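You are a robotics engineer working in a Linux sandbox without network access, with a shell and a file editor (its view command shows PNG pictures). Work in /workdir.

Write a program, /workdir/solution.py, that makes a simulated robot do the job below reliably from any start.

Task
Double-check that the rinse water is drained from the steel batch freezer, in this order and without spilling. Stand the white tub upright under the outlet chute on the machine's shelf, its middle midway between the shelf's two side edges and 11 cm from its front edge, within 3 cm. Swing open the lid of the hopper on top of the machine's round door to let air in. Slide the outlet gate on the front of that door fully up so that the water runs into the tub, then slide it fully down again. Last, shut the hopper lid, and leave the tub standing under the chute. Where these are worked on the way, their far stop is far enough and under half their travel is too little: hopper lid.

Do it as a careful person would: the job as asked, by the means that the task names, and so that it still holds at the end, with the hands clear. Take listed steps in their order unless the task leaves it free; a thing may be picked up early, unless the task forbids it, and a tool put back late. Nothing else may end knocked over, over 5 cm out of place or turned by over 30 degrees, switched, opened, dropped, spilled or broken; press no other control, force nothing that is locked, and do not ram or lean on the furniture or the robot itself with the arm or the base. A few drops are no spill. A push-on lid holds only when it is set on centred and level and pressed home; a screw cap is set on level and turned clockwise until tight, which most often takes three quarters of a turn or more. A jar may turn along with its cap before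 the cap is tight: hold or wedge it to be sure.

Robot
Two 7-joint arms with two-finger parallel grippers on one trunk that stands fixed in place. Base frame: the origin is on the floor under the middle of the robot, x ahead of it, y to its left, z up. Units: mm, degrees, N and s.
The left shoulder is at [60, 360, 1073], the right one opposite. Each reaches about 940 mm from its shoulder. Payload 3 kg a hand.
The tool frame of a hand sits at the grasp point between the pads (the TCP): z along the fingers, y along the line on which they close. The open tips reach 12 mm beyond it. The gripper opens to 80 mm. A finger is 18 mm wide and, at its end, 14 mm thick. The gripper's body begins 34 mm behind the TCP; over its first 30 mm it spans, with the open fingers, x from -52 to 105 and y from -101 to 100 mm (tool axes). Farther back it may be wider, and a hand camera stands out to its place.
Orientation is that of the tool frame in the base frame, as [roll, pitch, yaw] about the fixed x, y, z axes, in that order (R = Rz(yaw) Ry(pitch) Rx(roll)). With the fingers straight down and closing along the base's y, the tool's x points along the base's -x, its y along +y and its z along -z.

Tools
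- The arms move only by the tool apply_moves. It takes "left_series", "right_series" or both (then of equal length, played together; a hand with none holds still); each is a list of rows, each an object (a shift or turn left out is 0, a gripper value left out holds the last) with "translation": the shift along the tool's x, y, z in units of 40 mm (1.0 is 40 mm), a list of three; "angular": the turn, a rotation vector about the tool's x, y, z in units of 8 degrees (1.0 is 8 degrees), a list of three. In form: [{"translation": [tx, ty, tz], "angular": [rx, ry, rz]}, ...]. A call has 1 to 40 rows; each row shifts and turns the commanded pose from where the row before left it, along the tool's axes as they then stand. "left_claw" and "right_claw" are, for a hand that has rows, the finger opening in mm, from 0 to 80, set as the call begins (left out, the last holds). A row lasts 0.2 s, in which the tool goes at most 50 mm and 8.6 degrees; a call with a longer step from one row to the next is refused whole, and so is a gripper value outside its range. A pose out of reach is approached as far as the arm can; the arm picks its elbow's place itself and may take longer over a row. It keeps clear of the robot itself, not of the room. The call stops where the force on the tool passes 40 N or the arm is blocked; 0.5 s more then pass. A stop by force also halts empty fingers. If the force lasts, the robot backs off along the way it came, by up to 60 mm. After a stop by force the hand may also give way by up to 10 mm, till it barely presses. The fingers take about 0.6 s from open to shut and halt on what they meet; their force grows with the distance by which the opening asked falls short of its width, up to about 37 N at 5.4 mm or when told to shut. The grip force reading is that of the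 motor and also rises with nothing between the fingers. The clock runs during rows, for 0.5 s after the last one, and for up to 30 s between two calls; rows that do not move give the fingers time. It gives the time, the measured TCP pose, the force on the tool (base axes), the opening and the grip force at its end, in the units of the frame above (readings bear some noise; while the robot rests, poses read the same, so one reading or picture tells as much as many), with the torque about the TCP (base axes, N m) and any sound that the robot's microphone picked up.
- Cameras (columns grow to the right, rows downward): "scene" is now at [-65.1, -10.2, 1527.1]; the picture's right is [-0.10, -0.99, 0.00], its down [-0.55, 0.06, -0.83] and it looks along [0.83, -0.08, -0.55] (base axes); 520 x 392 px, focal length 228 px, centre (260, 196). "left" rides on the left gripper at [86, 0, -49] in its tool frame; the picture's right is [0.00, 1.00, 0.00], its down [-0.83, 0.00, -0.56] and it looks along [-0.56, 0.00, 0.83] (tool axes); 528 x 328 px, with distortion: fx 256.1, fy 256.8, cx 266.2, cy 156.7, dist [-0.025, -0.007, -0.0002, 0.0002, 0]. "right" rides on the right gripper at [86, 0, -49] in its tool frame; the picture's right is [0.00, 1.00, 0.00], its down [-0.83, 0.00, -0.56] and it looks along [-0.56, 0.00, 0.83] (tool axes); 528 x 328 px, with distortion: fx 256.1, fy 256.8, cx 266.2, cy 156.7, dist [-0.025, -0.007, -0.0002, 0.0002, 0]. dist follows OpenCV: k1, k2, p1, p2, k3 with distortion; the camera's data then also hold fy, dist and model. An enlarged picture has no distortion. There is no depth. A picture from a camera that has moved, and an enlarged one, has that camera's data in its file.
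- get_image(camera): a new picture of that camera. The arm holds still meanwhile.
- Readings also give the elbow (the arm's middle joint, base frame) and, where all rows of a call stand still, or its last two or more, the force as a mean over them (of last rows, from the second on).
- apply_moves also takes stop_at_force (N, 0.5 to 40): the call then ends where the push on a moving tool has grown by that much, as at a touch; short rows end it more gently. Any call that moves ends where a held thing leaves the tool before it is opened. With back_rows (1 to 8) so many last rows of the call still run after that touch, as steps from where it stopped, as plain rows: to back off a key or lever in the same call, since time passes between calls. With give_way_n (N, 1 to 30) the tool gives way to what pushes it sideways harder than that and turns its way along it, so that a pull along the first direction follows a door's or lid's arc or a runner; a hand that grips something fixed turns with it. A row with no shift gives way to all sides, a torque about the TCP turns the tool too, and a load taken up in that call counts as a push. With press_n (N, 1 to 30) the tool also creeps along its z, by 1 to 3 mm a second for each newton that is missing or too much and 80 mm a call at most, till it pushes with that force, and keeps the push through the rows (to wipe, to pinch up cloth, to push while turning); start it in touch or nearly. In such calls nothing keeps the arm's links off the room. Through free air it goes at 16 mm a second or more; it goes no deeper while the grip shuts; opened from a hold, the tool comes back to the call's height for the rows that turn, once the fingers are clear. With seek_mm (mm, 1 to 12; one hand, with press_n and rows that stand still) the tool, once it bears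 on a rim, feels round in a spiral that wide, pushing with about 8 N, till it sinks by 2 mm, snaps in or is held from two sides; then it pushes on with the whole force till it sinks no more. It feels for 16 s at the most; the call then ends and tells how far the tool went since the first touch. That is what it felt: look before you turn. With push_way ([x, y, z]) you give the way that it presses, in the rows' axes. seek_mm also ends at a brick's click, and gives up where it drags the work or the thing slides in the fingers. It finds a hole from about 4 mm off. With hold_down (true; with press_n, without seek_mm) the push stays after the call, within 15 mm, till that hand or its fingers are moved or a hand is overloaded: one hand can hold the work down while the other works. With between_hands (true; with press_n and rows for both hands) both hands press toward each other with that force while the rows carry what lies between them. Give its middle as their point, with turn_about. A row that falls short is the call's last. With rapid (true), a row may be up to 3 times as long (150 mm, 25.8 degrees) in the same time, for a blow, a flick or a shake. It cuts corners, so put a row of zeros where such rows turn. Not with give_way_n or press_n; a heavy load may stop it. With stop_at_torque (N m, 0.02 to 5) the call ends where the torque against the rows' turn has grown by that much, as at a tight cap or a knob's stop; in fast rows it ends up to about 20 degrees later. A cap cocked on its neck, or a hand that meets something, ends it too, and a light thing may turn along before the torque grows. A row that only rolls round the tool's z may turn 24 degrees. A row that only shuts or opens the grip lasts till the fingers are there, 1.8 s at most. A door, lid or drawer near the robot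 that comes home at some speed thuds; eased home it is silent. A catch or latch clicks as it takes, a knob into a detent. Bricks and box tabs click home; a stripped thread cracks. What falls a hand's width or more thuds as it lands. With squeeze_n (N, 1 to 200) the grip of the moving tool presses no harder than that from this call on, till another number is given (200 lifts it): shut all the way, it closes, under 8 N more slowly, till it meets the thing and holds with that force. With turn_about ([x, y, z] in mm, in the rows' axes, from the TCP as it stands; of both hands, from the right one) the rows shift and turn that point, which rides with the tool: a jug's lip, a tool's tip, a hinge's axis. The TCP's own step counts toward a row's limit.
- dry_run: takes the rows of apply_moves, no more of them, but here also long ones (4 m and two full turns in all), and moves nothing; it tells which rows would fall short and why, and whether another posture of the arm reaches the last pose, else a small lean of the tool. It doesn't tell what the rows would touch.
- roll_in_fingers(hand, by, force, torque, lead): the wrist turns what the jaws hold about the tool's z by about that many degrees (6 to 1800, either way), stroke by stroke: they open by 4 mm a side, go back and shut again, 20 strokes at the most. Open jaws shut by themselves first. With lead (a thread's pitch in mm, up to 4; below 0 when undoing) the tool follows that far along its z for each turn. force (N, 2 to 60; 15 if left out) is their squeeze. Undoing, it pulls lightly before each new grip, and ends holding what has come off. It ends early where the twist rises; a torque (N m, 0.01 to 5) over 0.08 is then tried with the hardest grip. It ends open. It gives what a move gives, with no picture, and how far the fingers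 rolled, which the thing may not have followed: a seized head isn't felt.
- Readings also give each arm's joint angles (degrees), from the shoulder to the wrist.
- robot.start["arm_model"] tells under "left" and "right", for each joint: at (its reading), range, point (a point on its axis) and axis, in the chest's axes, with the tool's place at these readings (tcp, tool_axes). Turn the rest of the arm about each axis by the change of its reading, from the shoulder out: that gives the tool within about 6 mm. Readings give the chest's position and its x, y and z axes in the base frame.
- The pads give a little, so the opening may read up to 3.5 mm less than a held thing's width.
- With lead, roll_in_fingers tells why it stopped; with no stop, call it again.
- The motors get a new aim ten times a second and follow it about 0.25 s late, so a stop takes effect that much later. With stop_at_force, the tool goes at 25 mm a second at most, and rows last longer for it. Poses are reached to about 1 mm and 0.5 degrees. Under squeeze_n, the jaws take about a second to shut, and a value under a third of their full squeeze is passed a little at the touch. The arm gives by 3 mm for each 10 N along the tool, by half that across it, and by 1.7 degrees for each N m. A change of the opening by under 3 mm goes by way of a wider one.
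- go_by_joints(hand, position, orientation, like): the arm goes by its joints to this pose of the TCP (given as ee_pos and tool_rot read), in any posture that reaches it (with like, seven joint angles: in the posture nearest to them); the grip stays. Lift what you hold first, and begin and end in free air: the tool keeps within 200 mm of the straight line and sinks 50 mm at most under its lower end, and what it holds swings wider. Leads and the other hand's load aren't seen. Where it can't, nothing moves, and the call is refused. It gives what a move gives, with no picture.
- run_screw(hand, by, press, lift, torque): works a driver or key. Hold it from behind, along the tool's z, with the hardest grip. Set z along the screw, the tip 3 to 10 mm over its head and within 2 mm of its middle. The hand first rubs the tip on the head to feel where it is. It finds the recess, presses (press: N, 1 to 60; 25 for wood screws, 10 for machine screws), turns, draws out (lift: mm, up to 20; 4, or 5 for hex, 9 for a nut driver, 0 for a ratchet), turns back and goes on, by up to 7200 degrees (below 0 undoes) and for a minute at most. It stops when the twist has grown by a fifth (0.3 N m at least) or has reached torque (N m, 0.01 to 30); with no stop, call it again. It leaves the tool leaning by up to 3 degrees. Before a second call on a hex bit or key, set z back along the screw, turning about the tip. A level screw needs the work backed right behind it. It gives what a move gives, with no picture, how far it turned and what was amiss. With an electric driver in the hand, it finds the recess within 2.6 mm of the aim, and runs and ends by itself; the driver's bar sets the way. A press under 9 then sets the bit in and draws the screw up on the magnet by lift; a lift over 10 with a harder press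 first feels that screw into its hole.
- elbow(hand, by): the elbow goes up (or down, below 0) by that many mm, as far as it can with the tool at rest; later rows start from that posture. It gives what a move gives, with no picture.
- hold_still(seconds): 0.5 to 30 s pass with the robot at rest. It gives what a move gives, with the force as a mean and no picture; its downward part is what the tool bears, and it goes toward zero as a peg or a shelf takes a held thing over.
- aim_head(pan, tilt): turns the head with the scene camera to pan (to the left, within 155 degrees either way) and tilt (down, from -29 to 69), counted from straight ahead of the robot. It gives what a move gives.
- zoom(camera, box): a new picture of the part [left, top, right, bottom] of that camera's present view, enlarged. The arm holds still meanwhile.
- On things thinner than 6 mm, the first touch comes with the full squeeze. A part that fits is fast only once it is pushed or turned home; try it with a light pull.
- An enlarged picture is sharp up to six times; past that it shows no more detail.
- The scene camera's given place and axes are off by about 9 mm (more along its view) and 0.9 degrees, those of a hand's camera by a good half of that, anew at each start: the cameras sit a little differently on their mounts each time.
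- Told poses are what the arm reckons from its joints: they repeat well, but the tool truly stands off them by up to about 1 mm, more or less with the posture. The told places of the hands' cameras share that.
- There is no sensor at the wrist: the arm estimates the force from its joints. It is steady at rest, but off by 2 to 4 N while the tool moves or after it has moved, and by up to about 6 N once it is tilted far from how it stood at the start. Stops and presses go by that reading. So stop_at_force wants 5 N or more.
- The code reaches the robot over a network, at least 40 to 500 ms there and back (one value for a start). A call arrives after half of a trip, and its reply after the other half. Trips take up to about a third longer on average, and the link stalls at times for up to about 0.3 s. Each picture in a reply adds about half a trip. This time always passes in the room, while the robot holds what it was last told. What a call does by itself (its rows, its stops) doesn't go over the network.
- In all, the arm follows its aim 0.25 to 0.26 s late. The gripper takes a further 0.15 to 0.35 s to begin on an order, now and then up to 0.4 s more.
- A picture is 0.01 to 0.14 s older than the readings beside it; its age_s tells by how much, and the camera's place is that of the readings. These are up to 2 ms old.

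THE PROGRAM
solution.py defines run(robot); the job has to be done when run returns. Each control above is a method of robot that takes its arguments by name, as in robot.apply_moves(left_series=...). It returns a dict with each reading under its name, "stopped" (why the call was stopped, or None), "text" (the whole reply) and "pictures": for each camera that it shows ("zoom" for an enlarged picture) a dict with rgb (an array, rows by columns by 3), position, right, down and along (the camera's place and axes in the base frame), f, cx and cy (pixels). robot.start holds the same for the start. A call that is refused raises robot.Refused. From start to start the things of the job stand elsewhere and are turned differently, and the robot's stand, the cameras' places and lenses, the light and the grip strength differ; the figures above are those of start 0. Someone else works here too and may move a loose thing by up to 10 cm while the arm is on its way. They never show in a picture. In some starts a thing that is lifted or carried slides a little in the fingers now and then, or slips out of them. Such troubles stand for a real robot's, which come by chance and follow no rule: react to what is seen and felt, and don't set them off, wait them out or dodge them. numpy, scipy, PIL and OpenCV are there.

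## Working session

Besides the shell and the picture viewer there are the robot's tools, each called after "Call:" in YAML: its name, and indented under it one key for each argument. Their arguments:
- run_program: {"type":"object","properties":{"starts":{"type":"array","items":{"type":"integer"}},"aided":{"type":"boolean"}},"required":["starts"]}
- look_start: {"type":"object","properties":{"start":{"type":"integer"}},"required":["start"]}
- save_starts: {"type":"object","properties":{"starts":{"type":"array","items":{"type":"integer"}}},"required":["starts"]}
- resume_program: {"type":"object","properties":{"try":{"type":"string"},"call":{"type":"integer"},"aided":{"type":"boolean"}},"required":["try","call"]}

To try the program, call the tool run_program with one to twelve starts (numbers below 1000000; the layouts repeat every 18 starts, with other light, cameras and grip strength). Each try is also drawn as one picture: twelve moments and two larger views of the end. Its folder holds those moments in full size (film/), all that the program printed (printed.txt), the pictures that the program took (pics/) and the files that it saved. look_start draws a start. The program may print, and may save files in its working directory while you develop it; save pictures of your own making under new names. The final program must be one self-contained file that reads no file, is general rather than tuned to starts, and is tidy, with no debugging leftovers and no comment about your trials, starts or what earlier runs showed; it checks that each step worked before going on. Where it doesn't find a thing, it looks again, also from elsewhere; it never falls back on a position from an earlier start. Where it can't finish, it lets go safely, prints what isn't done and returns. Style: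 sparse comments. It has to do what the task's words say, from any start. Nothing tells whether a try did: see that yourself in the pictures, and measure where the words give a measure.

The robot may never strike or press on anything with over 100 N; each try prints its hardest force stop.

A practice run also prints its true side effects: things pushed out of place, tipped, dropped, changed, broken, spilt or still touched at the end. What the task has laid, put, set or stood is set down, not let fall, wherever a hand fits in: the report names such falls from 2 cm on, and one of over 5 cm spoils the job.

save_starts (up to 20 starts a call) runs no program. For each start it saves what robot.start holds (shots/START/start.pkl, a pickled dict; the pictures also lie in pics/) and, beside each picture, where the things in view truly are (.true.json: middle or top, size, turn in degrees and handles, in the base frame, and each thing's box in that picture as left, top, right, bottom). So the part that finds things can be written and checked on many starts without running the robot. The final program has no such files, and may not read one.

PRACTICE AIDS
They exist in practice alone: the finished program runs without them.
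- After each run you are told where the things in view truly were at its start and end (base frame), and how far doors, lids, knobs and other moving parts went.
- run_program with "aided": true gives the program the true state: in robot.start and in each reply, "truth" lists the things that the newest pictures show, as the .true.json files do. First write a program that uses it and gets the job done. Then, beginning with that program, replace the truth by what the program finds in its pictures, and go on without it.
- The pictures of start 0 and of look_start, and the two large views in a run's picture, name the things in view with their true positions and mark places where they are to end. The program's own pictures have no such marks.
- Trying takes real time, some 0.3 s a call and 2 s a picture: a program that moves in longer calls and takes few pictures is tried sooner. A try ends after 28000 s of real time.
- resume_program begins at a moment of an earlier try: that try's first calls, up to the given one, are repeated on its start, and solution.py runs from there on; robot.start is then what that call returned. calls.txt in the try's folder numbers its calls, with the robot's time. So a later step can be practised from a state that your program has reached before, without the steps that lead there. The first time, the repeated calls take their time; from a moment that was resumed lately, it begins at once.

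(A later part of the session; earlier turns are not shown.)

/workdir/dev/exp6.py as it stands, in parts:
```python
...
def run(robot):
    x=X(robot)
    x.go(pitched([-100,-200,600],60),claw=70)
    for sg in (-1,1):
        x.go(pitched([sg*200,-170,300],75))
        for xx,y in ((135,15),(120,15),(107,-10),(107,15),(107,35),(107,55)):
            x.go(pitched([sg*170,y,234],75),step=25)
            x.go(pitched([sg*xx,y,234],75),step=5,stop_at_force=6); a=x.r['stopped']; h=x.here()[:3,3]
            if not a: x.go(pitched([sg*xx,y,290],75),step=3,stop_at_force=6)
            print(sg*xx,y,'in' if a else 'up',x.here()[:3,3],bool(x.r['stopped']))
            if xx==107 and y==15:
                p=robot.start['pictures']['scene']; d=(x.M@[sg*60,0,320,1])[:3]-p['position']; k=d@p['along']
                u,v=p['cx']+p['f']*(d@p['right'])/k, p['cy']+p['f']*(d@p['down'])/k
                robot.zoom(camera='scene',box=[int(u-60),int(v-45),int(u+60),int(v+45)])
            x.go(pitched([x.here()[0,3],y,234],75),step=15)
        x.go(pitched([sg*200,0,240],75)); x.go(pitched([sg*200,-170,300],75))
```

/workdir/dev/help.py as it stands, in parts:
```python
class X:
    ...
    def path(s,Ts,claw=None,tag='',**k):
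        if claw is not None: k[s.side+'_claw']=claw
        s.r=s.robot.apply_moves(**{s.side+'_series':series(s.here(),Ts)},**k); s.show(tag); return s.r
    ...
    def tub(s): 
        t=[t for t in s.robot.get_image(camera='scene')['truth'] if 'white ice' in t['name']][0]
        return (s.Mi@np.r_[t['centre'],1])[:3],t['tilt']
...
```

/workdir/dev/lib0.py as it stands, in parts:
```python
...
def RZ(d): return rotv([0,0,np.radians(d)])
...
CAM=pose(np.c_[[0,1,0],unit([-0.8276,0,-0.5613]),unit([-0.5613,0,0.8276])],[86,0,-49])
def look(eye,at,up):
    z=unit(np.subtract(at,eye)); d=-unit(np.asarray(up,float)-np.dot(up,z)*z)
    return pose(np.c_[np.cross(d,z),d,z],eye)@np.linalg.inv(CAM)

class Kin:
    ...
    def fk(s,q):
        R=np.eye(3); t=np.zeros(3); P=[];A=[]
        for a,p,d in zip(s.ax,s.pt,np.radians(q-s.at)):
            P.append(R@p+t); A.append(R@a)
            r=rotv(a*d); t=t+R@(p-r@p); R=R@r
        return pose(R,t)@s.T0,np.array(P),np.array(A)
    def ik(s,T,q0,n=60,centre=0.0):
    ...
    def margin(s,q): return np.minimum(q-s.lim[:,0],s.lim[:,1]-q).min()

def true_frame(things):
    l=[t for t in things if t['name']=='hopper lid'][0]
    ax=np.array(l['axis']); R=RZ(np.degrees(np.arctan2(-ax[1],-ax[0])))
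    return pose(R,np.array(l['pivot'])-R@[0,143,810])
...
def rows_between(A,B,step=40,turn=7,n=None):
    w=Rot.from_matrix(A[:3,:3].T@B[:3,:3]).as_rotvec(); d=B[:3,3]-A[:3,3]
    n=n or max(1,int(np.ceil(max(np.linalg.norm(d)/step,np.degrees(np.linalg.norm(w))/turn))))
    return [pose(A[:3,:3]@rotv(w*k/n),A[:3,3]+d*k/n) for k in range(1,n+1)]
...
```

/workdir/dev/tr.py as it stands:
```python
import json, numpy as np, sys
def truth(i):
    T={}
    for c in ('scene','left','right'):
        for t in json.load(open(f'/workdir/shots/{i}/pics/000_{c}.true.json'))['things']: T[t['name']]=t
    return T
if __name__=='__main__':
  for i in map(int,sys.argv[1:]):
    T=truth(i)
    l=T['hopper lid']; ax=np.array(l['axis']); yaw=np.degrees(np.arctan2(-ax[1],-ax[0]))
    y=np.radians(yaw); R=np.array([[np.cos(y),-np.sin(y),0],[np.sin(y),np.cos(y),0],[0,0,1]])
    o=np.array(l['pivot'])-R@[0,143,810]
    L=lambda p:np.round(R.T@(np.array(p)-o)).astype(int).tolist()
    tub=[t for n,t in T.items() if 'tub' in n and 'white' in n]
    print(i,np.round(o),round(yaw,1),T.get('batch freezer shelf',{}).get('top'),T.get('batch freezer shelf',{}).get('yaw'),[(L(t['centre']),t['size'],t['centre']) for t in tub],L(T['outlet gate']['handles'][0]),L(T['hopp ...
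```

Call:
run_program:
  starts: [11]
  aided: true

```text
start 11: the program ran to its end; ended at 164 s after 101 calls; force stops 2, the hardest at 40 N; side effects: none; picture: runs/010_start11/film.png
truly, at the start (base frame, mm): short white ice cream tub middle [669.0, -48.0, 638.0], turned 115.0 degrees; hopper lid middle [689.0, -68.0, 1340.0], turned to -0.0 degrees (shut 0.0, open 102.0); outlet gate middle [679.0, -68.0, 1074.0], slid to -0.0 (shut 0.0, open 62.0); upper right door latch middle [763.0, -190.0, 1229.0], turned to 0.0 degrees (shut 0.0, open 110.0); upper left door latch middle [763.0, 54.0, 1229.0], turned to -0.0 degrees (shut 0.0, open 110.0); barrel door middle [756.0, -73.0, 1098.0], turned to 0.0 degrees (shut 0.0, open 100.0); lower right door latch middle [763.0, -190.0, 985.0], turned to 0.0 degrees (shut 0.0, open 110.0); blue pack of wipes middle [900.0, 97.0, 1439.0], turned -80.0 degrees
truly, at the end (base frame, mm): short white ice cream tub middle [577.0, -68.0, 638.0], turned 120.0 degrees; hopper lid middle [689.0, -68.0, 1340.0], turned to -0.0 degrees (shut 0.0, open 102.0); outlet gate middle [679.0, -68.0, 1074.0], slid to -0.0 (shut 0.0, open 62.0); lower right door latch middle [763.0, -190.0, 985.0], turned to 0.0 degrees (shut 0.0, open 110.0); upper left door latch middle [763.0, 54.0, 1229.0], turned to -0.0 degrees (shut 0.0, open 110.0); lower left door latch middle [763.0, 54.0, 985.0], turned to -0.0 degrees (shut 0.0, open 110.0); barrel door middle [756.0, -73.0, 1098.0], turned to 0.0 degrees (shut 0.0, open 100.0); blue pack of wipes middle [900.0, 97.0, 1439.0], turned -80.0 degrees
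truly, parts that move: hopper lid turns from 0 (shut) to 102 (open) degrees: -0 at the start, -0 to -0 on the way, -0 at the end; outlet gate slides from 0 (shut) to 62 (open) mm: -0 at the start, -0 to -0 on the way, -0 at the end; upper right door latch turns from 0 (shut) to 110 (open) degrees: 0 at the start, 0 to 0 on the way, 0 at the end; upper left door latch turns from 0 (shut) to 110 (open) degrees: -0 at the start, -0 to -0 on the way, -0 at the end; barrel door turns from 0 (shut) to 100 (open) degrees: 0 at the start, 0 to 0.8 on the way, 0 at the end; lower right door latch turns from 0 (shut) to 110 (open) degrees: 0 at the start, 0 to 0 on the way, 0 at the end; lower left door latch turns from 0 (shut) to 110 (open) degrees: -0 at the start, -0 to -0 on the way, -0 at the end
 2.9 stopped in row 4 (right hand): the force on the tool changed by as much as was asked; the commanded pose now lies on the row's line, as far along as the tool got [-0.0, -0.0] 90.2 
up [ 47  50 -12  95 -58  19  92] [-129.3   29.6  241.5] F [ 0.1  0.1 -2.7] 80.1  [-0.0, -0.0] 98.4 
(2, 30) (array([  5.,  33., 108.]), 0)
hover [ 79  36 -41 158   3 -33  47] [  83.9 -157.5  267.1] F [ 0.3  0.3 -0.8] 80.1  [-0.0, -0.0] 105.5 
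down [ 39  52 -28 124 -21 -29  51] [135.6  32.8 206.5] F [ 0.2 -1.6 -0.5] 80.1  [-0.0, -0.0] 116.6 
in [ 42  52 -28 123 -19 -26  51] [112.1  33.  206.4] F [ 0.8 -0.2 -1.3] 80.1  [-0.0, -0.0] 118.2 
[  5.  33. 108.] (array([  5.,  33., 108.]), 0)
grip [ 42  52 -28 123 -18 -26  51] [112.4  33.  206.5] F [ 1.1 -0.4 -1. ] 2.9  [-0.0, -0.0] 120.6 
(array([  8.,  33., 109.]), 1)
lift [ 42  50 -28 124 -19 -27  51] [111.8  32.9 219.1] F [-0.1  0.3 -2.8] 2.9  [-0.0, -0.0] 122.1 
(array([  4.,  35., 124.]), 2)
carry [ 39  51 -26 120 -20 -24  50] [109.7  56.6 218.5] F [ 0.1 -0.6 -3.3] 2.9 stopped in row 7 (right hand): the force on the tool changed by as much as was asked; the commanded pose now lies on the row's line, as far along as the tool got [-0.0, -0.0] 124.3 
up [ 33  52 -24 117 -22 -23  49] [132.5  74.9 215.3] F [ 0.6 -0.6 -1.7] 79.9 stopped in row 4 (right hand): the force on the tool changed by as much as was asked; the commanded pose now lies on the row's line, as far along as the tool got [-0.0, -0.0] 131.7 
(2, 75) (array([  2.,  75., 108.]), 0)
hover [ 23  45 -11 121  -5 -20  25] [154.   75.3 240.4] F [ 0.   0.2 -2. ] 79.9  [-0.0, -0.0] 140.7 
down [ 24  51 -11 118  -3 -23  25] [138.1  74.4 206.6] F [ 0.2 -0.4 -1.1] 79.9  [-0.0, -0.0] 144.4 
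in [ 29  51 -12 116   0 -21  26] [113.7  75.6 206.6] F [-0.6 -0.9 -0.7] 79.9  [-0.0, -0.0] 146.0 
[  7.  75. 108.] (array([  7.,  75., 108.]), 0)
grip [ 29  51 -13 116   0 -20  25] [114.1  75.5 206.9] F [-0.8 -0.2 -0.7] 2.9  [-0.0, -0.0] 148.6 
(array([  9.,  75., 109.]), 1)
lift [ 30  51 -13 117   0 -20  25] [114.5  75.4 210.7] F [-0.7 -0.6 -2.7] 2.9 stopped in row 4 (right hand): the force on the tool changed by as much as was asked; the commanded pose now lies on the row's line, as far along as the tool got [-0.0, -0.0] 150.1 
(array([  9.,  75., 113.]), 1)
carry [ 44  45 -22 137  -3 -33  37] [106.6 -36.7 219.4] F [ 0.2  0.6 -2.5] 2.9  [-0.0, -0.0] 155.6 
up [ 38  39 -17 142   3 -32  26] [129.5 -48.4 239.1] F [-0.6  0.6 -1.3] 79.9  [-0.0, -0.0] 162.6 
(0, -50) (array([ -0., -38., 108.]), 0)
```

```bash
cd /workdir; cut -c1-135 runs/010_start11/printed.txt | sed 's/\[-0.0, -0.0\]//; s/array//g' | head -34
```

```text
hover [ 35  56   5  83 -66  30  90] [-167.5   53.7  241.1] F [-0.3 -2.2  0.1] 80.1   15.4 
down [ 35  59   3  82 -68  28  93] [-151.2   53.1  206.5] F [-0.5 -1.8 -0.8] 80.1   18.8 
in [ 34  57   1  86 -70  25  96] [-126.8   54.8  206.4] F [-0.1 -2.5 -0.5] 80.1   20.5 
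[-20.  54. 108.] (([-20.,  54., 108.]), 0)
grip [ 34  57   1  86 -70  24  96] [-127.2   54.7  206.3] F [ 0.8 -1.5 -0.2] 2.9   22.7 
(([-21.,  63., 110.]), 2)
lift [ 34  55   1  87 -69  26  94] [-127.8   53.8  219.5] F [-1.  -1.9 -3. ] 2.9   24.2 
(([-20.,  63., 124.]), 2)
carry [ 41  44  -2 107 -84  23 115] [-106.3  -48.8  218.6] F [-0.9 -1.  -3.5] 2.9   29.4 
up [ 41  43   0 106 -78  26 110] [-130.8  -49.9  241.4] F [-0.4 -0.1 -2.1] 80.1   36.4 
(0, -50) (([ -0., -39., 108.]), 0)
hover [ 54  46 -14 104 -63  20 102] [-147.   -39.4  240.7] F [-0.4 -1.4 -0.1] 80.1   46.0 
down [ 55  50 -17 103 -67  16 108] [-131.7  -39.1  207.3] F [-0.  -1.3 -1.5] 80.1   49.4 
in [ 56  48 -20 106 -70  13 111] [-106.9  -39.6  206.9] F [-1.2 -0.8 -0.9] 80.1   51.0 
[ -0. -39. 108.] (([ -0., -39., 108.]), 0)
grip [ 56  49 -20 106 -70  13 111] [-106.7  -39.3  206.8] F [ 0.1 -1.1 -0.7] 2.9   53.1 
(([ -0., -41., 110.]), 2)
lift [ 55  47 -18 107 -68  15 108] [-107.7  -39.2  218.2] F [-1.3 -1.3 -3.3] 2.9   54.7 
(([ -0., -41., 123.]), 2)
carry [ 46  54 -15  93 -61  16  96] [-111.2   44.8  217.1] F [ 1.  -0.3 -2.6] 2.9 stopped in row 20 (right hand): the force on the tool
up [ 43  54  -9  88 -55  21  87] [-133.2   60.4  240.7] F [-1.8 -0.3 -2.9] 80.1   66.6 
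(-2, 60) (([ -4.,  50., 108.]), 0)
hover [ 45  54 -10  88 -54  22  87] [-149.7   50.4  240.3] F [-0.1 -1.8 -0.4] 80.1   80.2 
down [ 45  58 -12  87 -55  19  89] [-135.1   50.4  206.9] F [ 0.3 -1.5 -0.1] 80.1   83.6 
in [ 44  57 -12  89 -58  17  92] [-120.4   49.8  206.5] F [ 0.1 -1.2 -0.6] 80.1 stopped in row 5 (right hand): the force on the tool ch
[ -4.  50. 108.] (([ -4.,  50., 108.]), 0)
grip [ 44  57 -12  90 -58  17  92] [-120.5   49.8  206.7] F [ 0.5 -1.2  0. ] 2.9   87.5 
(([-14.,  52., 110.]), 2)
lift [ 44  56 -12  90 -58  17  92] [-119.9   49.1  206.7] F [-0.1 -1.3  0. ] 2.9 stopped in row 3 (right hand): the force on the tool c
(([-13.,  51., 110.]), 2)
carry [ 45  56 -13  91 -59  16  93] [-117.1   44.1  209.5] F [-4.4 -1.4 -4.1] 2.9 stopped in row 4 (right hand): the force on the tool 
up [ 47  50 -12  95 -58  19  92] [-129.3   29.6  241.5] F [ 0.1  0.1 -2.7] 80.1   98.4 
(2, 30) (([  5.,  33., 108.]), 0)
hover [ 79  36 -41 158   3 -33  47] [  83.9 -157.5  267.1] F [ 0.3  0.3 -0.8] 80.1   105.5 
```

```bash
cd /workdir; mkdir -p src; cat > src/a_model.py <<'E'
"""Drain the batch freezer's rinse water into the white tub.

Places are in the machine's frame unless named otherwise (mm, degrees): the origin is on top of
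the shelf, x points to the right as one faces the machine, y into the machine, z up.
"""
import cv2
import numpy as np
from scipy.ndimage import gaussian_filter1d, map_coordinates
from scipy.optimize import least_squares
from scipy.spatial.transform import Rotation

SHELF_HEIGHT = 530.0
SHELF_FRONT = -160.0
GOAL = np.array([0.0, SHELF_FRONT + 110.0])

FACE = 183.1
# Labels on the front face: colour, (left, right, bottom, top), the sides with a clean edge.
LABELS = [
    ("blue", (-167.0, 213.3, 786.4, 828.2), "lrbt"),
    ("blue", (-235.4, -182.2, 738.0, 823.5), "lrbt"),
    ("red", (-307.8, -176.9, 335.3, 444.5), "lrbt"),
    ("white", (-240.1, -177.3, 733.0, 829.5), "lrbt"),
    ("white", (-284.3, -207.2, 585.0, 640.5), "lrt"),
    ("white", (-295.3, -197.5, 447.0, 585.0), "lr"),
]

TUB_HEIGHT, TUB_RIM, TUB_TOP, TUB_FOOT = 215.0, 110.0, 106.0, 94.0
HINGE = np.array([0.0, 143.0, 810.0])
LID_STOP, LID_STAYS_OPEN = 102.0, 85.0
TAB_RADIUS, TAB_WIDTH = 145.0, 32.0
LOOP_MIDDLE = np.array([0.0, -1.0, 700.0])
LOOP_HALF = np.array([60.0, 25.0])
BAR = 9.0
GATE_TRAVEL = 62.0


class Trouble(Exception):
    pass


def turn(axis, degrees):
    return Rotation.from_euler(axis, degrees, degrees=True).as_matrix()


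def pose(rotation, position):
    result = np.eye(4)
    result[:3, :3], result[:3, 3] = rotation, position
    return result


def apply(frame, points):
    return np.asarray(points, float) @ frame[:3, :3].T + frame[:3, 3]


def machine_frame(place):
    return pose(turn("z", place[3]), place[:3])


def small_motion(values):
    return pose(Rotation.from_rotvec(values[3:], degrees=True).as_matrix(), values[:3])


E
cat > src/b_vision.py <<'E'
class Picture:
    def __init__(self, camera, data):
        self.camera = camera
        axes = np.column_stack([data["right"], data["down"], data["along"]])
        self.told = pose(Rotation.from_matrix(axes).as_matrix(), data["position"])
        self.focal = np.array([data["f"], data.get("fy", data["f"])])
        self.centre = np.array([data["cx"], data["cy"]]) - 0.5
        self.distortion = np.asarray(data.get("dist", np.zeros(5)), float)
        rgb = cv2.GaussianBlur(np.asarray(data["rgb"], np.float32), (0, 0), 0.6)
        self.size = np.array(rgb.shape[1::-1])
        light = rgb.mean(axis=2)
        cast = np.median(rgb[light > 25] / light[light > 25][:, None], axis=0)
        red, green, blue = np.moveaxis(rgb / cast, 2, 0)
        self.layers = {"white": light, "red": red - (green + blue) / 2,
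                       "blue": blue - (red + green) / 2}

    def project(self, local):
        """Pixels of points in the camera's axes, and which of them are in view."""
        flat = np.clip(local[..., :2] / np.maximum(local[..., 2:], 1.0), -1.6, 1.6)
        r2 = (flat ** 2).sum(axis=-1, keepdims=True)
        k1, k2, p1, p2 = self.distortion[:4]
        skew = np.array([p2, p1])
        flat = flat * (1 + k1 * r2 + k2 * r2 ** 2 + 2 * (flat @ skew)[..., None]) + skew * r2
        pixels = flat * self.focal + self.centre
        return pixels, (local[..., 2] > 1) & ((pixels > 3) & (pixels < self.size - 4)).all(axis=-1)

    def read(self, layer, pixels):
        return map_coordinates(self.layers[layer], [pixels[..., 1], pixels[..., 0]],
                               order=1, mode="nearest")


def label_edges():
    """Points along the labels' edges, the directions into the labels, and their colours."""
    points, inward, colours = [], [], []
    for colour, (left, right, bottom, top), sides in LABELS:
        edges = {"l": ((left, bottom), (left, top), (1, 0, 0)),
                 "r": ((right, bottom), (right, top), (-1, 0, 0)),
                 "b": ((left, bottom), (right, bottom), (0, 0, 1)),
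                 "t": ((left, top), (right, top), (0, 0, -1))}
        for first, last, direction in (edges[side] for side in sides):
            count = int(np.hypot(*np.subtract(last, first)) / 8)
            for x, z in np.linspace(first, last, count + 2)[1:-1]:
                points.append((x, FACE, z))
                inward.append(direction)
                colours.append(colour)
    return np.array(points), np.array(inward, float), np.array(colours)


def label_match(picture, camera, places):
    """How well the coloured labels show for each machine place: 1 for each that fits fully."""
    angle = np.radians(places[:, 3:])
    to_camera = np.linalg.inv(camera)
    total = np.zeros(len(places))
    for colour, (left, right, bottom, top), _ in LABELS[:3]:
        xs = np.linspace(left + 12, right - 12, int((right - left) / 35) + 1)
        zs = np.linspace(bottom + 8, top - 8, 3)
        inside = [(x, z) for x in xs for z in zs]
        around = [(x, z) for x in xs for z in (bottom - 16, top + 16)]
        around += [(x, z) for x in (left - 16, right + 16) for z in zs]
        for points, sign in ((inside, 1), (around, -1)):
            x, z = np.transpose(points)
            offsets = np.stack([x * np.cos(angle) - FACE * np.sin(angle),
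                                x * np.sin(angle) + FACE * np.cos(angle), z + 0 * angle], axis=-1)
            pixels, seen = picture.project(apply(to_camera, places[:, None, :3] + offsets))
            tint = picture.read(colour, pixels) / (picture.read("white", pixels) + 20)
            full = 0.2 if colour == "blue" else 0.5
            total += sign * (np.clip(tint / full - 0.3, 0, 1) * seen).mean(axis=1)
    return total


def grid(*axes):
    return np.stack(np.meshgrid(*axes, indexing="ij"), axis=-1).reshape(-1, len(axes))


class Sight:
    """The machine's place in the base frame and the cameras' true mounts, and what follows."""

    def __init__(self):
        self.place = None
        self.mounts = {}
        self.spread = np.inf

    @property
    def frame(self):
        return machine_frame(self.place)

    def camera(self, picture):
        return picture.told @ small_motion(self.mounts.get(picture.camera, np.zeros(6)))

    def viewpoint(self, picture):
        return np.linalg.inv(self.frame) @ self.camera(picture)

    def project(self, picture, points):
        return picture.project(apply(np.linalg.inv(self.viewpoint(picture)), points))

    def search(self, picture):
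        """Find the machine roughly, wherever it stands before the robot."""
        places = grid(np.arange(350, 1050, 20.0), np.arange(-560, 561, 20.0), [SHELF_HEIGHT],
                      np.arange(-170, -9, 8.0))
        scores = np.concatenate([label_match(picture, self.camera(picture), part)
                                 for part in np.array_split(places, 12)])
        match, place = max((self.search_near(picture, places[i]) for i in np.argsort(-scores)[:8]),
                           key=lambda found: found[0])
        if match > 1.1:
            self.place = place
        return match > 1.1

    def search_near(self, picture, place):
        steps = np.arange(-32, 33, 8.0)
        places = place + grid(steps, steps, [-12, -6, 0, 6, 12], np.arange(-6, 7, 2.0))
        scores = label_match(picture, self.camera(picture), places)
        return scores.max(), places[scores.argmax()]

    def find_edges(self, picture, reach):
        """The labels' edges within `reach` mm of where they are expected."""
        points, inward, colours = label_edges()
        pixels, seen = self.project(picture, points)
        along = self.project(picture, points + np.cross(inward, [0, 1, 0]))[0] - pixels
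        normals = along[:, ::-1] * [1, -1] / (np.linalg.norm(along, axis=1, keepdims=True) + 1e-9)
        scale = ((self.project(picture, points + inward)[0] - pixels) * normals).sum(axis=1)
        normals *= np.sign(scale)[:, None]
        window = np.clip(reach * np.abs(scale), 1.5, 20)
        steps = np.arange(-23, 23.1, 0.25)
        lines = pixels[:, None] + steps[:, None] * normals[:, None]
        profiles = np.zeros(lines.shape[:2])
        for colour in picture.layers:
            profiles[colours == colour] = picture.read(colour, lines[colours == colour])
        slopes = 4 * gaussian_filter1d(profiles, 2, axis=1, order=1)
        best = np.where(np.abs(steps) <= window[:, None], slopes, -np.inf).argmax(axis=1)
        before, peak, after = (slopes[np.arange(len(best)), best + k] for k in (-1, 0, 1))
        shift = steps[best] + 0.125 * (before - after) / np.minimum(before - 2 * peak + after, -1e-6)
        clear = seen & (peak > np.maximum(before, after))
        clear &= np.where(colours == "white", (peak > 8) & (reach < 7), peak > 3)
        return points[clear], (pixels + shift[:, None] * normals)[clear], normals[clear]

    def fit(self, pictures):
        """Fit the machine's place and the cameras' mounts to the labels in all the pictures."""
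        cameras = sorted({picture.camera for picture in pictures})
        mount_doubt = np.array([3.0, 3.0, 5.0, 0.4, 0.4, 0.4])
        arm_doubt = np.array([0.5, 0.5, 0.5, 0.06, 0.06, 0.06])
        doubt = np.array([mount_doubt * (1.7 if name == "scene" else 1) for name in cameras]
                         + [arm_doubt] * len(pictures))
        values = np.concatenate([self.place] + [self.mounts.get(name, np.zeros(6)) for name in cameras]
                                + [np.zeros(6)] * len(pictures))

        def misfit(values, edges):
            frame, errors = machine_frame(values), values[4:].reshape(-1, 6)
            misses = []
            for picture, own, (points, pixels, normals) in zip(pictures, errors[len(cameras):], edges):
                camera = picture.told @ small_motion(errors[cameras.index(picture.camera)] + own)
                expected = picture.project(apply(np.linalg.inv(camera) @ frame, points))[0]
                misses.append(((expected - pixels) * normals).sum(axis=1))
            misses = np.concatenate(misses)
            robust = np.sign(misses) * np.sqrt(np.log1p((misses / 0.6) ** 2))
            return np.concatenate([robust, (errors / doubt).ravel(), [(values[2] - SHELF_HEIGHT) / 3]])

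        for reach in (20, 12, 6, 3, 3):
            edges = [self.find_edges(picture, reach) for picture in pictures]
            solution = least_squares(misfit, values, args=(edges,), max_nfev=15)
            values = solution.x
            self.place = values[:4]
            self.mounts.update(zip(cameras, values[4:].reshape(-1, 6)))
        count = sum(len(points) for points, _, _ in edges)
        fitting = (np.abs(solution.fun[:count]) < 1).sum()
        covariance = np.linalg.inv(solution.jac.T @ solution.jac + 1e-9 * np.eye(len(values)))
        self.spread = np.sqrt(np.diag(covariance)[:3].max())
        return fitting > 60 * len(pictures) and fitting > 0.7 * count

E
cat > dev/tv1.py <<'E'
import sys,pickle,time; sys.path.insert(0,'dev')
exec(open('src/a_model.py').read()+open('src/b_vision.py').read())
from tr import truth; from lib0 import true_frame
np.set_printoptions(precision=1,suppress=True,linewidth=160)
for i in map(int,sys.argv[1:]):
    s=pickle.load(open(f'shots/{i}/start.pkl','rb')); M=true_frame(list(truth(i).values())); t=np.r_[M[:3,3],np.degrees(np.arctan2(M[1,0],M[0,0]))]
    t0=time.time(); S=Sight(); p=Picture('scene',s['pictures']['scene']); ok=S.search(p); a=S.place-t if ok else None; m=label_match(p,S.camera(p),S.place[None]) if ok else 0
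    ok2=S.fit([p]); print(i,ok,m,a,ok2,S.place-t,len(S.find_edges(p,3)[0]),round(S.spread,1),round(time.time()-t0,1))
E
python3 dev/tv1.py $(seq 0 17)
```

```text
0 True [2.5] [ -2.9  -5.9 -12.   -1. ] True [  8.1 -14.6  -1.8   0.8] 267 9.5 2.9
1 True [2.3] [-13.9   9.1   0.    1. ] True [1.  3.4 0.1 1.3] 271 9.9 2.7
2 True [2.4] [-14.9  18.1   0.   -1. ] True [-0.2  7.9 -0.8  1. ] 269 9.5 1.4
3 True [2.5] [-4.9  0.1  6.  -1. ] True [ -7.  -10.3   0.7   0.4] 273 10.3 1.4
4 True [2.] [77.1  2.1 12.  11. ] True [ -8.4 -23.2   2.8   0.2] 272 9.4 1.3
5 True [2.] [58.1 -6.9 12.   7. ] True [ -5.6 -15.    1.5   0.6] 268 9.7 1.4
6 True [2.3] [-5.9 25.1  0.   1. ] True [-2.  13.5 -0.8  1.9] 268 9.7 1.5
7 True [2.4] [-41.9   8.1   6.   -1. ] True [-32.7  -4.4   1.2   0.5] 271 9.5 1.5
8 True [2.4] [2.1 8.1 0.  1. ] True [-7.1 -2.5 -0.2  0.3] 260 9.7 1.3
9 True [2.4] [-13.9   9.1   0.   -1. ] True [-2.   1.  -0.4  1.2] 266 9.8 1.5
10 True [2.1] [18.1  2.1 12.   3. ] True [ -8.3 -15.3   0.5   0.7] 242 10.0 1.4
11 True [2.4] [ 15. -44.  -6.   4.] True [  9.1 -22.1  -1.4   1.4] 263 10.0 1.6
12 True [2.4] [ 6.1  1.1 12.   1. ] True [-10.    5.9   1.2   0.7] 270 9.9 1.6
13 True [2.6] [-14.9   1.1  12.   -1. ] True [ -4.  -11.7   1.3   0.8] 268 9.3 1.7
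14 True [2.2] [-12.9   3.9 -12.    1. ] True [-19.7  10.4  -2.7   0.3] 254 9.4 1.6
15 True [2.8] [  9.1 -17.9   0.    1. ] True [-2.4 -9.6 -1.3  0.1] 272 9.4 1.3
16 True [2.2] [-1.9  5.1 -6.  -1. ] True [11.8 -5.1  0.2  0.5] 261 9.9 1.6
17 True [2.6] [-10.9 -18.9  12.    1. ] True [-15.6 -15.6   2.6   0.5] 270 9.2 1.6
```

Call:
save_starts:
  starts: [18,19,20,21,22,23,24,25,26,27,28,29,30,31,32,33,34,35,50,68]

```text
shots/18: start.pkl, pics/000_scene.true.json, pics/000_right.true.json, pics/000_left.true.json
shots/19: start.pkl, pics/000_scene.true.json, pics/000_right.true.json, pics/000_left.true.json
shots/20: start.pkl, pics/000_scene.true.json, pics/000_right.true.json, pics/000_left.true.json
shots/21: start.pkl, pics/000_scene.true.json, pics/000_right.true.json, pics/000_left.true.json
shots/22: start.pkl, pics/000_scene.true.json, pics/000_right.true.json, pics/000_left.true.json
shots/23: start.pkl, pics/000_scene.true.json, pics/000_right.true.json, pics/000_left.true.json
shots/24: start.pkl, pics/000_scene.true.json, pics/000_right.true.json, pics/000_left.true.json
shots/25: start.pkl, pics/000_scene.true.json, pics/000_right.true.json, pics/000_left.true.json
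shots/26: start.pkl, pics/000_scene.true.json, pics/000_right.true.json, pics/000_left.true.json
shots/27: start.pkl, pics/000_scene.true.json, pics/000_right.true.json, pics/000_left.true.json
shots/28: start.pkl, pics/000_scene.true.json, pics/000_right.true.json, pics/000_left.true.json
shots/29: start.pkl, pics/000_scene.true.json, pics/000_right.true.json, pics/000_left.true.json
shots/30: start.pkl, pics/000_scene.true.json, pics/000_right.true.json, pics/000_left.true.json
shots/31: start.pkl, pics/000_scene.true.json, pics/000_right.true.json, pics/000_left.true.json
shots/32: start.pkl, pics/000_scene.true.json, pics/000_right.true.json, pics/000_left.true.json
shots/33: start.pkl, pics/000_scene.true.json, pics/000_right.true.json, pics/000_left.true.json
shots/34: start.pkl, pics/000_scene.true.json, pics/000_right.true.json, pics/000_left.true.json
shots/35: start.pkl, pics/000_scene.true.json, pics/000_right.true.json, pics/000_left.true.json
shots/50: start.pkl, pics/000_scene.true.json, pics/000_right.true.json, pics/000_left.true.json
shots/68: start.pkl, pics/000_scene.true.json, pics/000_right.true.json, pics/000_left.true.json
```

```bash
cd /workdir; python3 - <<'E'
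import re
s=open('src/b_vision.py').read()
s=s.replace('''        match, place = max((self.search_near(picture, places[i]) for i in np.argsort(-scores)[:8]),
                           key=lambda found: found[0])
''','''        match, place = max((self.search_near(picture, places[i]) for i in np.argsort(-scores)[:6]),
                           key=lambda found: found[0])
''').replace('''        steps = np.arange(-32, 33, 8.0)
        places = place + grid(steps, steps, [-12, -6, 0, 6, 12], np.arange(-6, 7, 2.0))
        scores = label_match(picture, self.camera(picture), places)
        return scores.max(), places[scores.argmax()]
''','''        steps = np.arange(-32, 33, 8.0)
        for _ in range(3):
            places = grid(place[0] + steps, place[1] + steps, SHELF_HEIGHT + np.arange(-12, 13, 6),
                          place[3] + np.arange(-6, 7, 2.0))
            scores = label_match(picture, self.camera(picture), places)
            place = places[scores.argmax()]
        return scores.max(), place
''')
open('src/b_vision.py','w').write(s)
E
python3 dev/tv1.py 4 5 $(seq 18 35) 50 68 | cut -c1-110; python3 dev/tr.py 18 25 29 32 50 | cut -c1-130
cat > dev/t3.py <<'E'
import sys; sys.path.insert(0,'dev')
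from lib0 import *; from tr import truth
import lib0
exec(open('src/a_model.py').read()+open('src/b_vision.py').read())
np.set_printoptions(precision=1,suppress=True,linewidth=160)
def view(eye,at,roll):
    T=look(eye,at,(0,0,-1))@CAM@pose(RZ(roll),[0,0,0])@np.linalg.inv(CAM); return T
def cov(Ts):
    P,N,C=label_edges(); mount=np.array([3,3,5,.4,.4,.4]); arm=np.array([.5,.5,.5,.06,.06,.06])
    def pr(T,v,P,k):
        X=apply(np.linalg.inv(T@CAM@small_motion(v[4:10]+v[10+6*k:16+6*k]))@machine_frame(v[:4]),P); return X[:,:2]/X[:,2:]*256
    z=np.zeros(10+6*len(Ts)); sel=[]
    for k,T in enumerate(Ts):
        u=pr(T,z,P,k); e=(T@CAM)[:3,3]; s=(75-e[1])/(P[:,1]-e[1]); H=e+(P-e)*s[:,None]
        ok=(abs(u[:,0])<260)&(u[:,1]>-152)&(u[:,1]<90)&~((abs(H[:,0])<70)&(H[:,2]<815))
        t=pr(T,z,P+np.cross(N,[0,1,0]),k)-u; n=t[:,::-1]*[1,-1]/np.linalg.norm(t,axis=1)[:,None]; sel.append((ok,n,u))
    f=lambda v:np.concatenate([((pr(T,v,P,k)-u)*n).sum(1)[ok]/0.6 for k,(T,(ok,n,u)) in enumerate(zip(Ts,sel))]+[v[4:10]/mount,v[10:]/np.tile(arm,len(Ts)),[v[2]/3]])
    J=np.array([(f(z+1e-4*e)-f(z))/1e-4 for e in np.eye(len(z))]).T; Cv=np.linalg.inv(J.T@J)
    return np.sqrt(np.diag(Cv))[:4],[int(s[0].sum()) for s in sel]
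sets={
'A':[((130,-250,880),(-40,183,680),0),((-230,-210,820),(-60,183,680),-40),((-60,-240,580),(-80,183,680),60)],
'B':[((130,-250,880),(-40,183,680),30),((-230,-210,820),(-60,183,680),-50),((-60,-240,580),(-80,183,680),50)],
'C':[((140,-230,860),(-40,183,700),45),((-60,-200,920),(-80,183,700),0),((-260,-180,760),(-60,183,700),-45),((-80,-230,600),(-100,183,620),0)],
'D':[((140,-230,860),(-40,183,700),-45),((-60,-200,920),(-80,183,700),0),((-260,-180,760),(-60,183,700),45),((-80,-230,600),(-100,183,620),0)],
}
for n,vs in sets.items():
    Ts=[view(*v) for v in vs]; print(n,cov(Ts),[T[:3,3].round() for T in Ts])
    for i,side in ((0,'right'),(3,'right'),(10,'right'),(7,'right'),(11,'right'),(14,'left')):
        s=pickle.load(open(f'shots/{i}/start.pkl','rb')); M=true_frame(list(truth(i).values())); K=Kin(s,side); q=K.at; o=[]
        for T in Ts:
            mm=99;w=0
            for B in rows_between(K.fk(q)[0],M@T): q,e=K.ik(B,q,n=14,centre=0.1); mm=min(mm,K.margin(q)); w=max(w,e)
            o.append((round(mm),round(e),round(q[3]),round(q[4])))
        print('   ',i,o)
E
python3 dev/t3.py
```

```text
4 True [2.] [57.1 -1.9 12.   7. ] True [ -8.4 -23.2   2.8   0.2] 272 9.4 2.5
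5 True [2.1] [46.1  5.1 12.   7. ] True [ -5.6 -15.    1.5   0.6] 268 9.7 2.4
18 True [2.5] [-14.9  10.1  12.   -1. ] True [-4.5 -2.8  0.6  1. ] 267 9.3 2.2
19 True [2.5] [-9.9  5.1  6.   1. ] True [-10.4  -5.7  -0.    1. ] 268 9.7 2.0
20 True [2.3] [5.1 2.1 6.  1. ] True [-6.1  1.6  1.   0.8] 273 9.5 2.2
21 True [2.5] [ -4.9  12.1 -12.   -1. ] True [ 4.2 -0.1 -1.6  0.9] 271 10.5 2.6
22 True [2.2] [-26.9  -5.9 -12.   -1. ] True [-1.1 -7.8 -2.6  1.4] 265 9.5 2.5
23 True [2.5] [ 14.1 -10.9 -12.    3. ] True [-2.8 -1.5 -1.9  0.9] 269 9.7 2.2
24 True [2.4] [  6.1  -2.9 -12.   -1. ] True [  8.5 -13.7  -2.2   0.4] 271 9.9 2.0
25 True [2.4] [  2.1   4.1 -12.   -1. ] True [ 8.4 -5.1 -1.6 -0.1] 268 9.8 2.1
26 True [2.3] [-1.9 20.1 12.  -1. ] True [-9.1  1.4  1.8  0.8] 269 9.6 1.9
27 True [2.5] [-5.9 13.1  6.  -1. ] True [ 2.5  0.4 -1.2  0.9] 273 9.9 1.8
28 True [2.5] [-5.9 -5.9  6.   1. ] True [-16.9  -2.2  -0.4   0.4] 276 10.1 1.9
29 True [2.1] [-17.   0.  12.   0.] True [ 6.7 -0.8  0.2  3.1] 214 10.1 2.1
30 True [2.5] [  6.1 -10.9  12.    1. ] True [-9.  -8.5  0.3  0.1] 274 10.0 2.5
31 True [2.3] [-6.9  5.1 12.  -1. ] True [-5.3 -8.7  0.7  0.1] 270 9.3 2.8
32 True [1.9] [-20.9  -8.1 -12.   -1. ] True [-5.8 -5.5 -0.8 -0.8] 242 9.5 3.0
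33 True [2.5] [-2.9 -9.9  6.   1. ] True [-3.9 -3.6  0.2  1.2] 272 9.3 2.7
34 True [2.6] [-5.9 -2.9  0.   1. ] True [  0.2 -10.8   0.7   0.5] 267 9.8 2.7
35 True [2.6] [-10.9   9.1   6.   -1. ] True [-11.2  -5.3  -1.1   0.5] 273 9.3 2.5
50 True [1.9] [-20.9   7.9  12.   -3. ] True [43.5 -9.3  1.9  1.2] 196 10.1 2.5
68 True [2.1] [ -4.9 -12.1 -12.   -3. ] True [ -3.7 -15.5  -2.1  -1.7] 245 9.6 2.6
18 [589.  -2. 530.] -45.0 [589.0, -2.0, 530.0] -45.0 [([-80, 40, 108], [214.0, 211.0, 215.0], [561.0, 83.0, 638.0])] [0, 26, 603] 
25 [ 624. -108.  530.] -45.0 None None [([-16, 54, 108], [214.0, 211.0, 215.0], [651.0, -59.0, 638.0])] [1, 25, 603] [1, 2, 810] [
29 [615. -68. 530.] -90.0 None None [([-20, 54, 108], [214.0, 211.0, 215.0], [669.0, -48.0, 638.0])] [0, 25, 603] [0, 2, 810] [0.0
32 [599.  12. 530.] -135.0 None None [([-36, 38, 108], [214.0, 211.0, 215.0], [651.0, 11.0, 638.0])] [0, 26, 603] [0, 2, 810] [0.0
50 [599.  12. 530.] -135.0 None None [([-36, 38, 108], [214.0, 211.0, 215.0], [651.0, 11.0, 638.0])] [0, 26, 603] [0, 2, 810] [0.0
A (array([0.7, 1.5, 0.6, 0.1]), [263, 205, 148]) [array([  94., -158.,  885.]), array([-218., -112.,  824.]), array([ -26., -157.,  622.])]
    0 [(80, 0, 92, 26), (61, 0, 107, -19), (23, 0, 151, 94)]
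    3 [(61, 0, 67, 31), (58, 0, 116, -18), (36, 0, 136, 88)]
    10 [(71, 0, 77, 27), (68, 0, 101, -33), (34, 0, 140, 98)]
    7 [(78, 0, 84, 29), (52, 0, 121, -6), (24, 0, 149, 80)]
    11 [(63, 0, 111, 5), (2, 53, 8, -103), (2, 778, 8, -101)]
    14 [(67, 0, 107, 5), (53, 0, 59, 55), (2, 154, 164, 31)]
B (array([0.7, 1.6, 0.6, 0.1]), [227, 201, 140]) [array([ 115., -152.,  880.]), array([-224., -111.,  819.]), array([ -30., -159.,  628.])]
    0 [(73, 0, 79, 40), (64, 0, 107, -28), (21, 0, 153, 71)]
    3 [(15, 3, 21, 39), (2, 610, 8, 57), (2, 714, 8, 89)]
    10 [(52, 0, 58, 41), (63, 0, 101, -43), (34, 0, 140, 91)]
    7 [(60, 0, 66, 42), (51, 0, 123, -14), (22, 0, 151, 72)]
    11 [(59, 0, 115, 25), (26, 64, 32, -104), (2, 66, 161, 6)]
    14 [(67, 0, 106, -15), (50, 0, 56, 61), (2, 112, 163, 27)]
C (array([0.6, 1.4, 0.7, 0.1]), [226, 287, 159, 117]) [array([ 131., -131.,  859.]), array([ -65., -101.,  914.]), array([-242.,  -84.,  778.]), array([ -84., -143.,  648.])]
    0 [(72, 0, 78, 50), (75, 0, 84, 10), (66, 0, 108, -44), (15, 0, 159, -15)]
    3 [(2, 15, 8, 27), (2, 310, 8, -2), (2, 482, 8, -82), (2, 667, 8, -69)]
    10 [(47, 0, 53, 51), (53, 0, 71, 7), (71, 0, 103, -57), (25, 0, 149, -11)]
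    7 [(56, 0, 62, 53), (63, 0, 88, 15), (47, 0, 127, -21), (12, 0, 162, 4)]
    11 [(52, 0, 122, 38), (57, 0, 67, -19), (31, 55, 39, -85), (27, 0, 134, -63)]
    14 [(63, 0, 109, -28), (67, 0, 76, 10), (50, 0, 56, 60), (33, 0, 141, 80)]
D (array([0.7, 1.2, 0.9, 0.1]), [227, 287, 143, 117]) [array([  74., -156.,  859.]), array([ -65., -101.,  914.]), array([-188., -114.,  778.]), array([ -84., -143.,  648.])]
    0 [(53, 0, 121, 11), (56, 0, 84, 8), (36, 0, 138, 36), (18, 0, 156, 39)]
    3 [(66, 0, 106, 27), (68, 0, 74, 12), (37, 0, 137, 44), (29, 0, 145, 65)]
    10 [(63, 0, 111, 19), (65, 0, 71, 7), (42, 0, 132, 29), (28, 0, 146, 45)]
    7 [(56, 0, 118, 18), (58, 0, 88, 12), (30, 0, 144, 47), (17, 0, 157, 58)]
    11 [(52, 0, 122, -25), (57, 0, 67, -19), (2, 88, 101, -59), (8, 0, 136, -49)]
    14 [(50, 0, 124, 38), (55, 0, 76, 10), (57, 0, 117, 53), (33, 0, 141, 77)]
```

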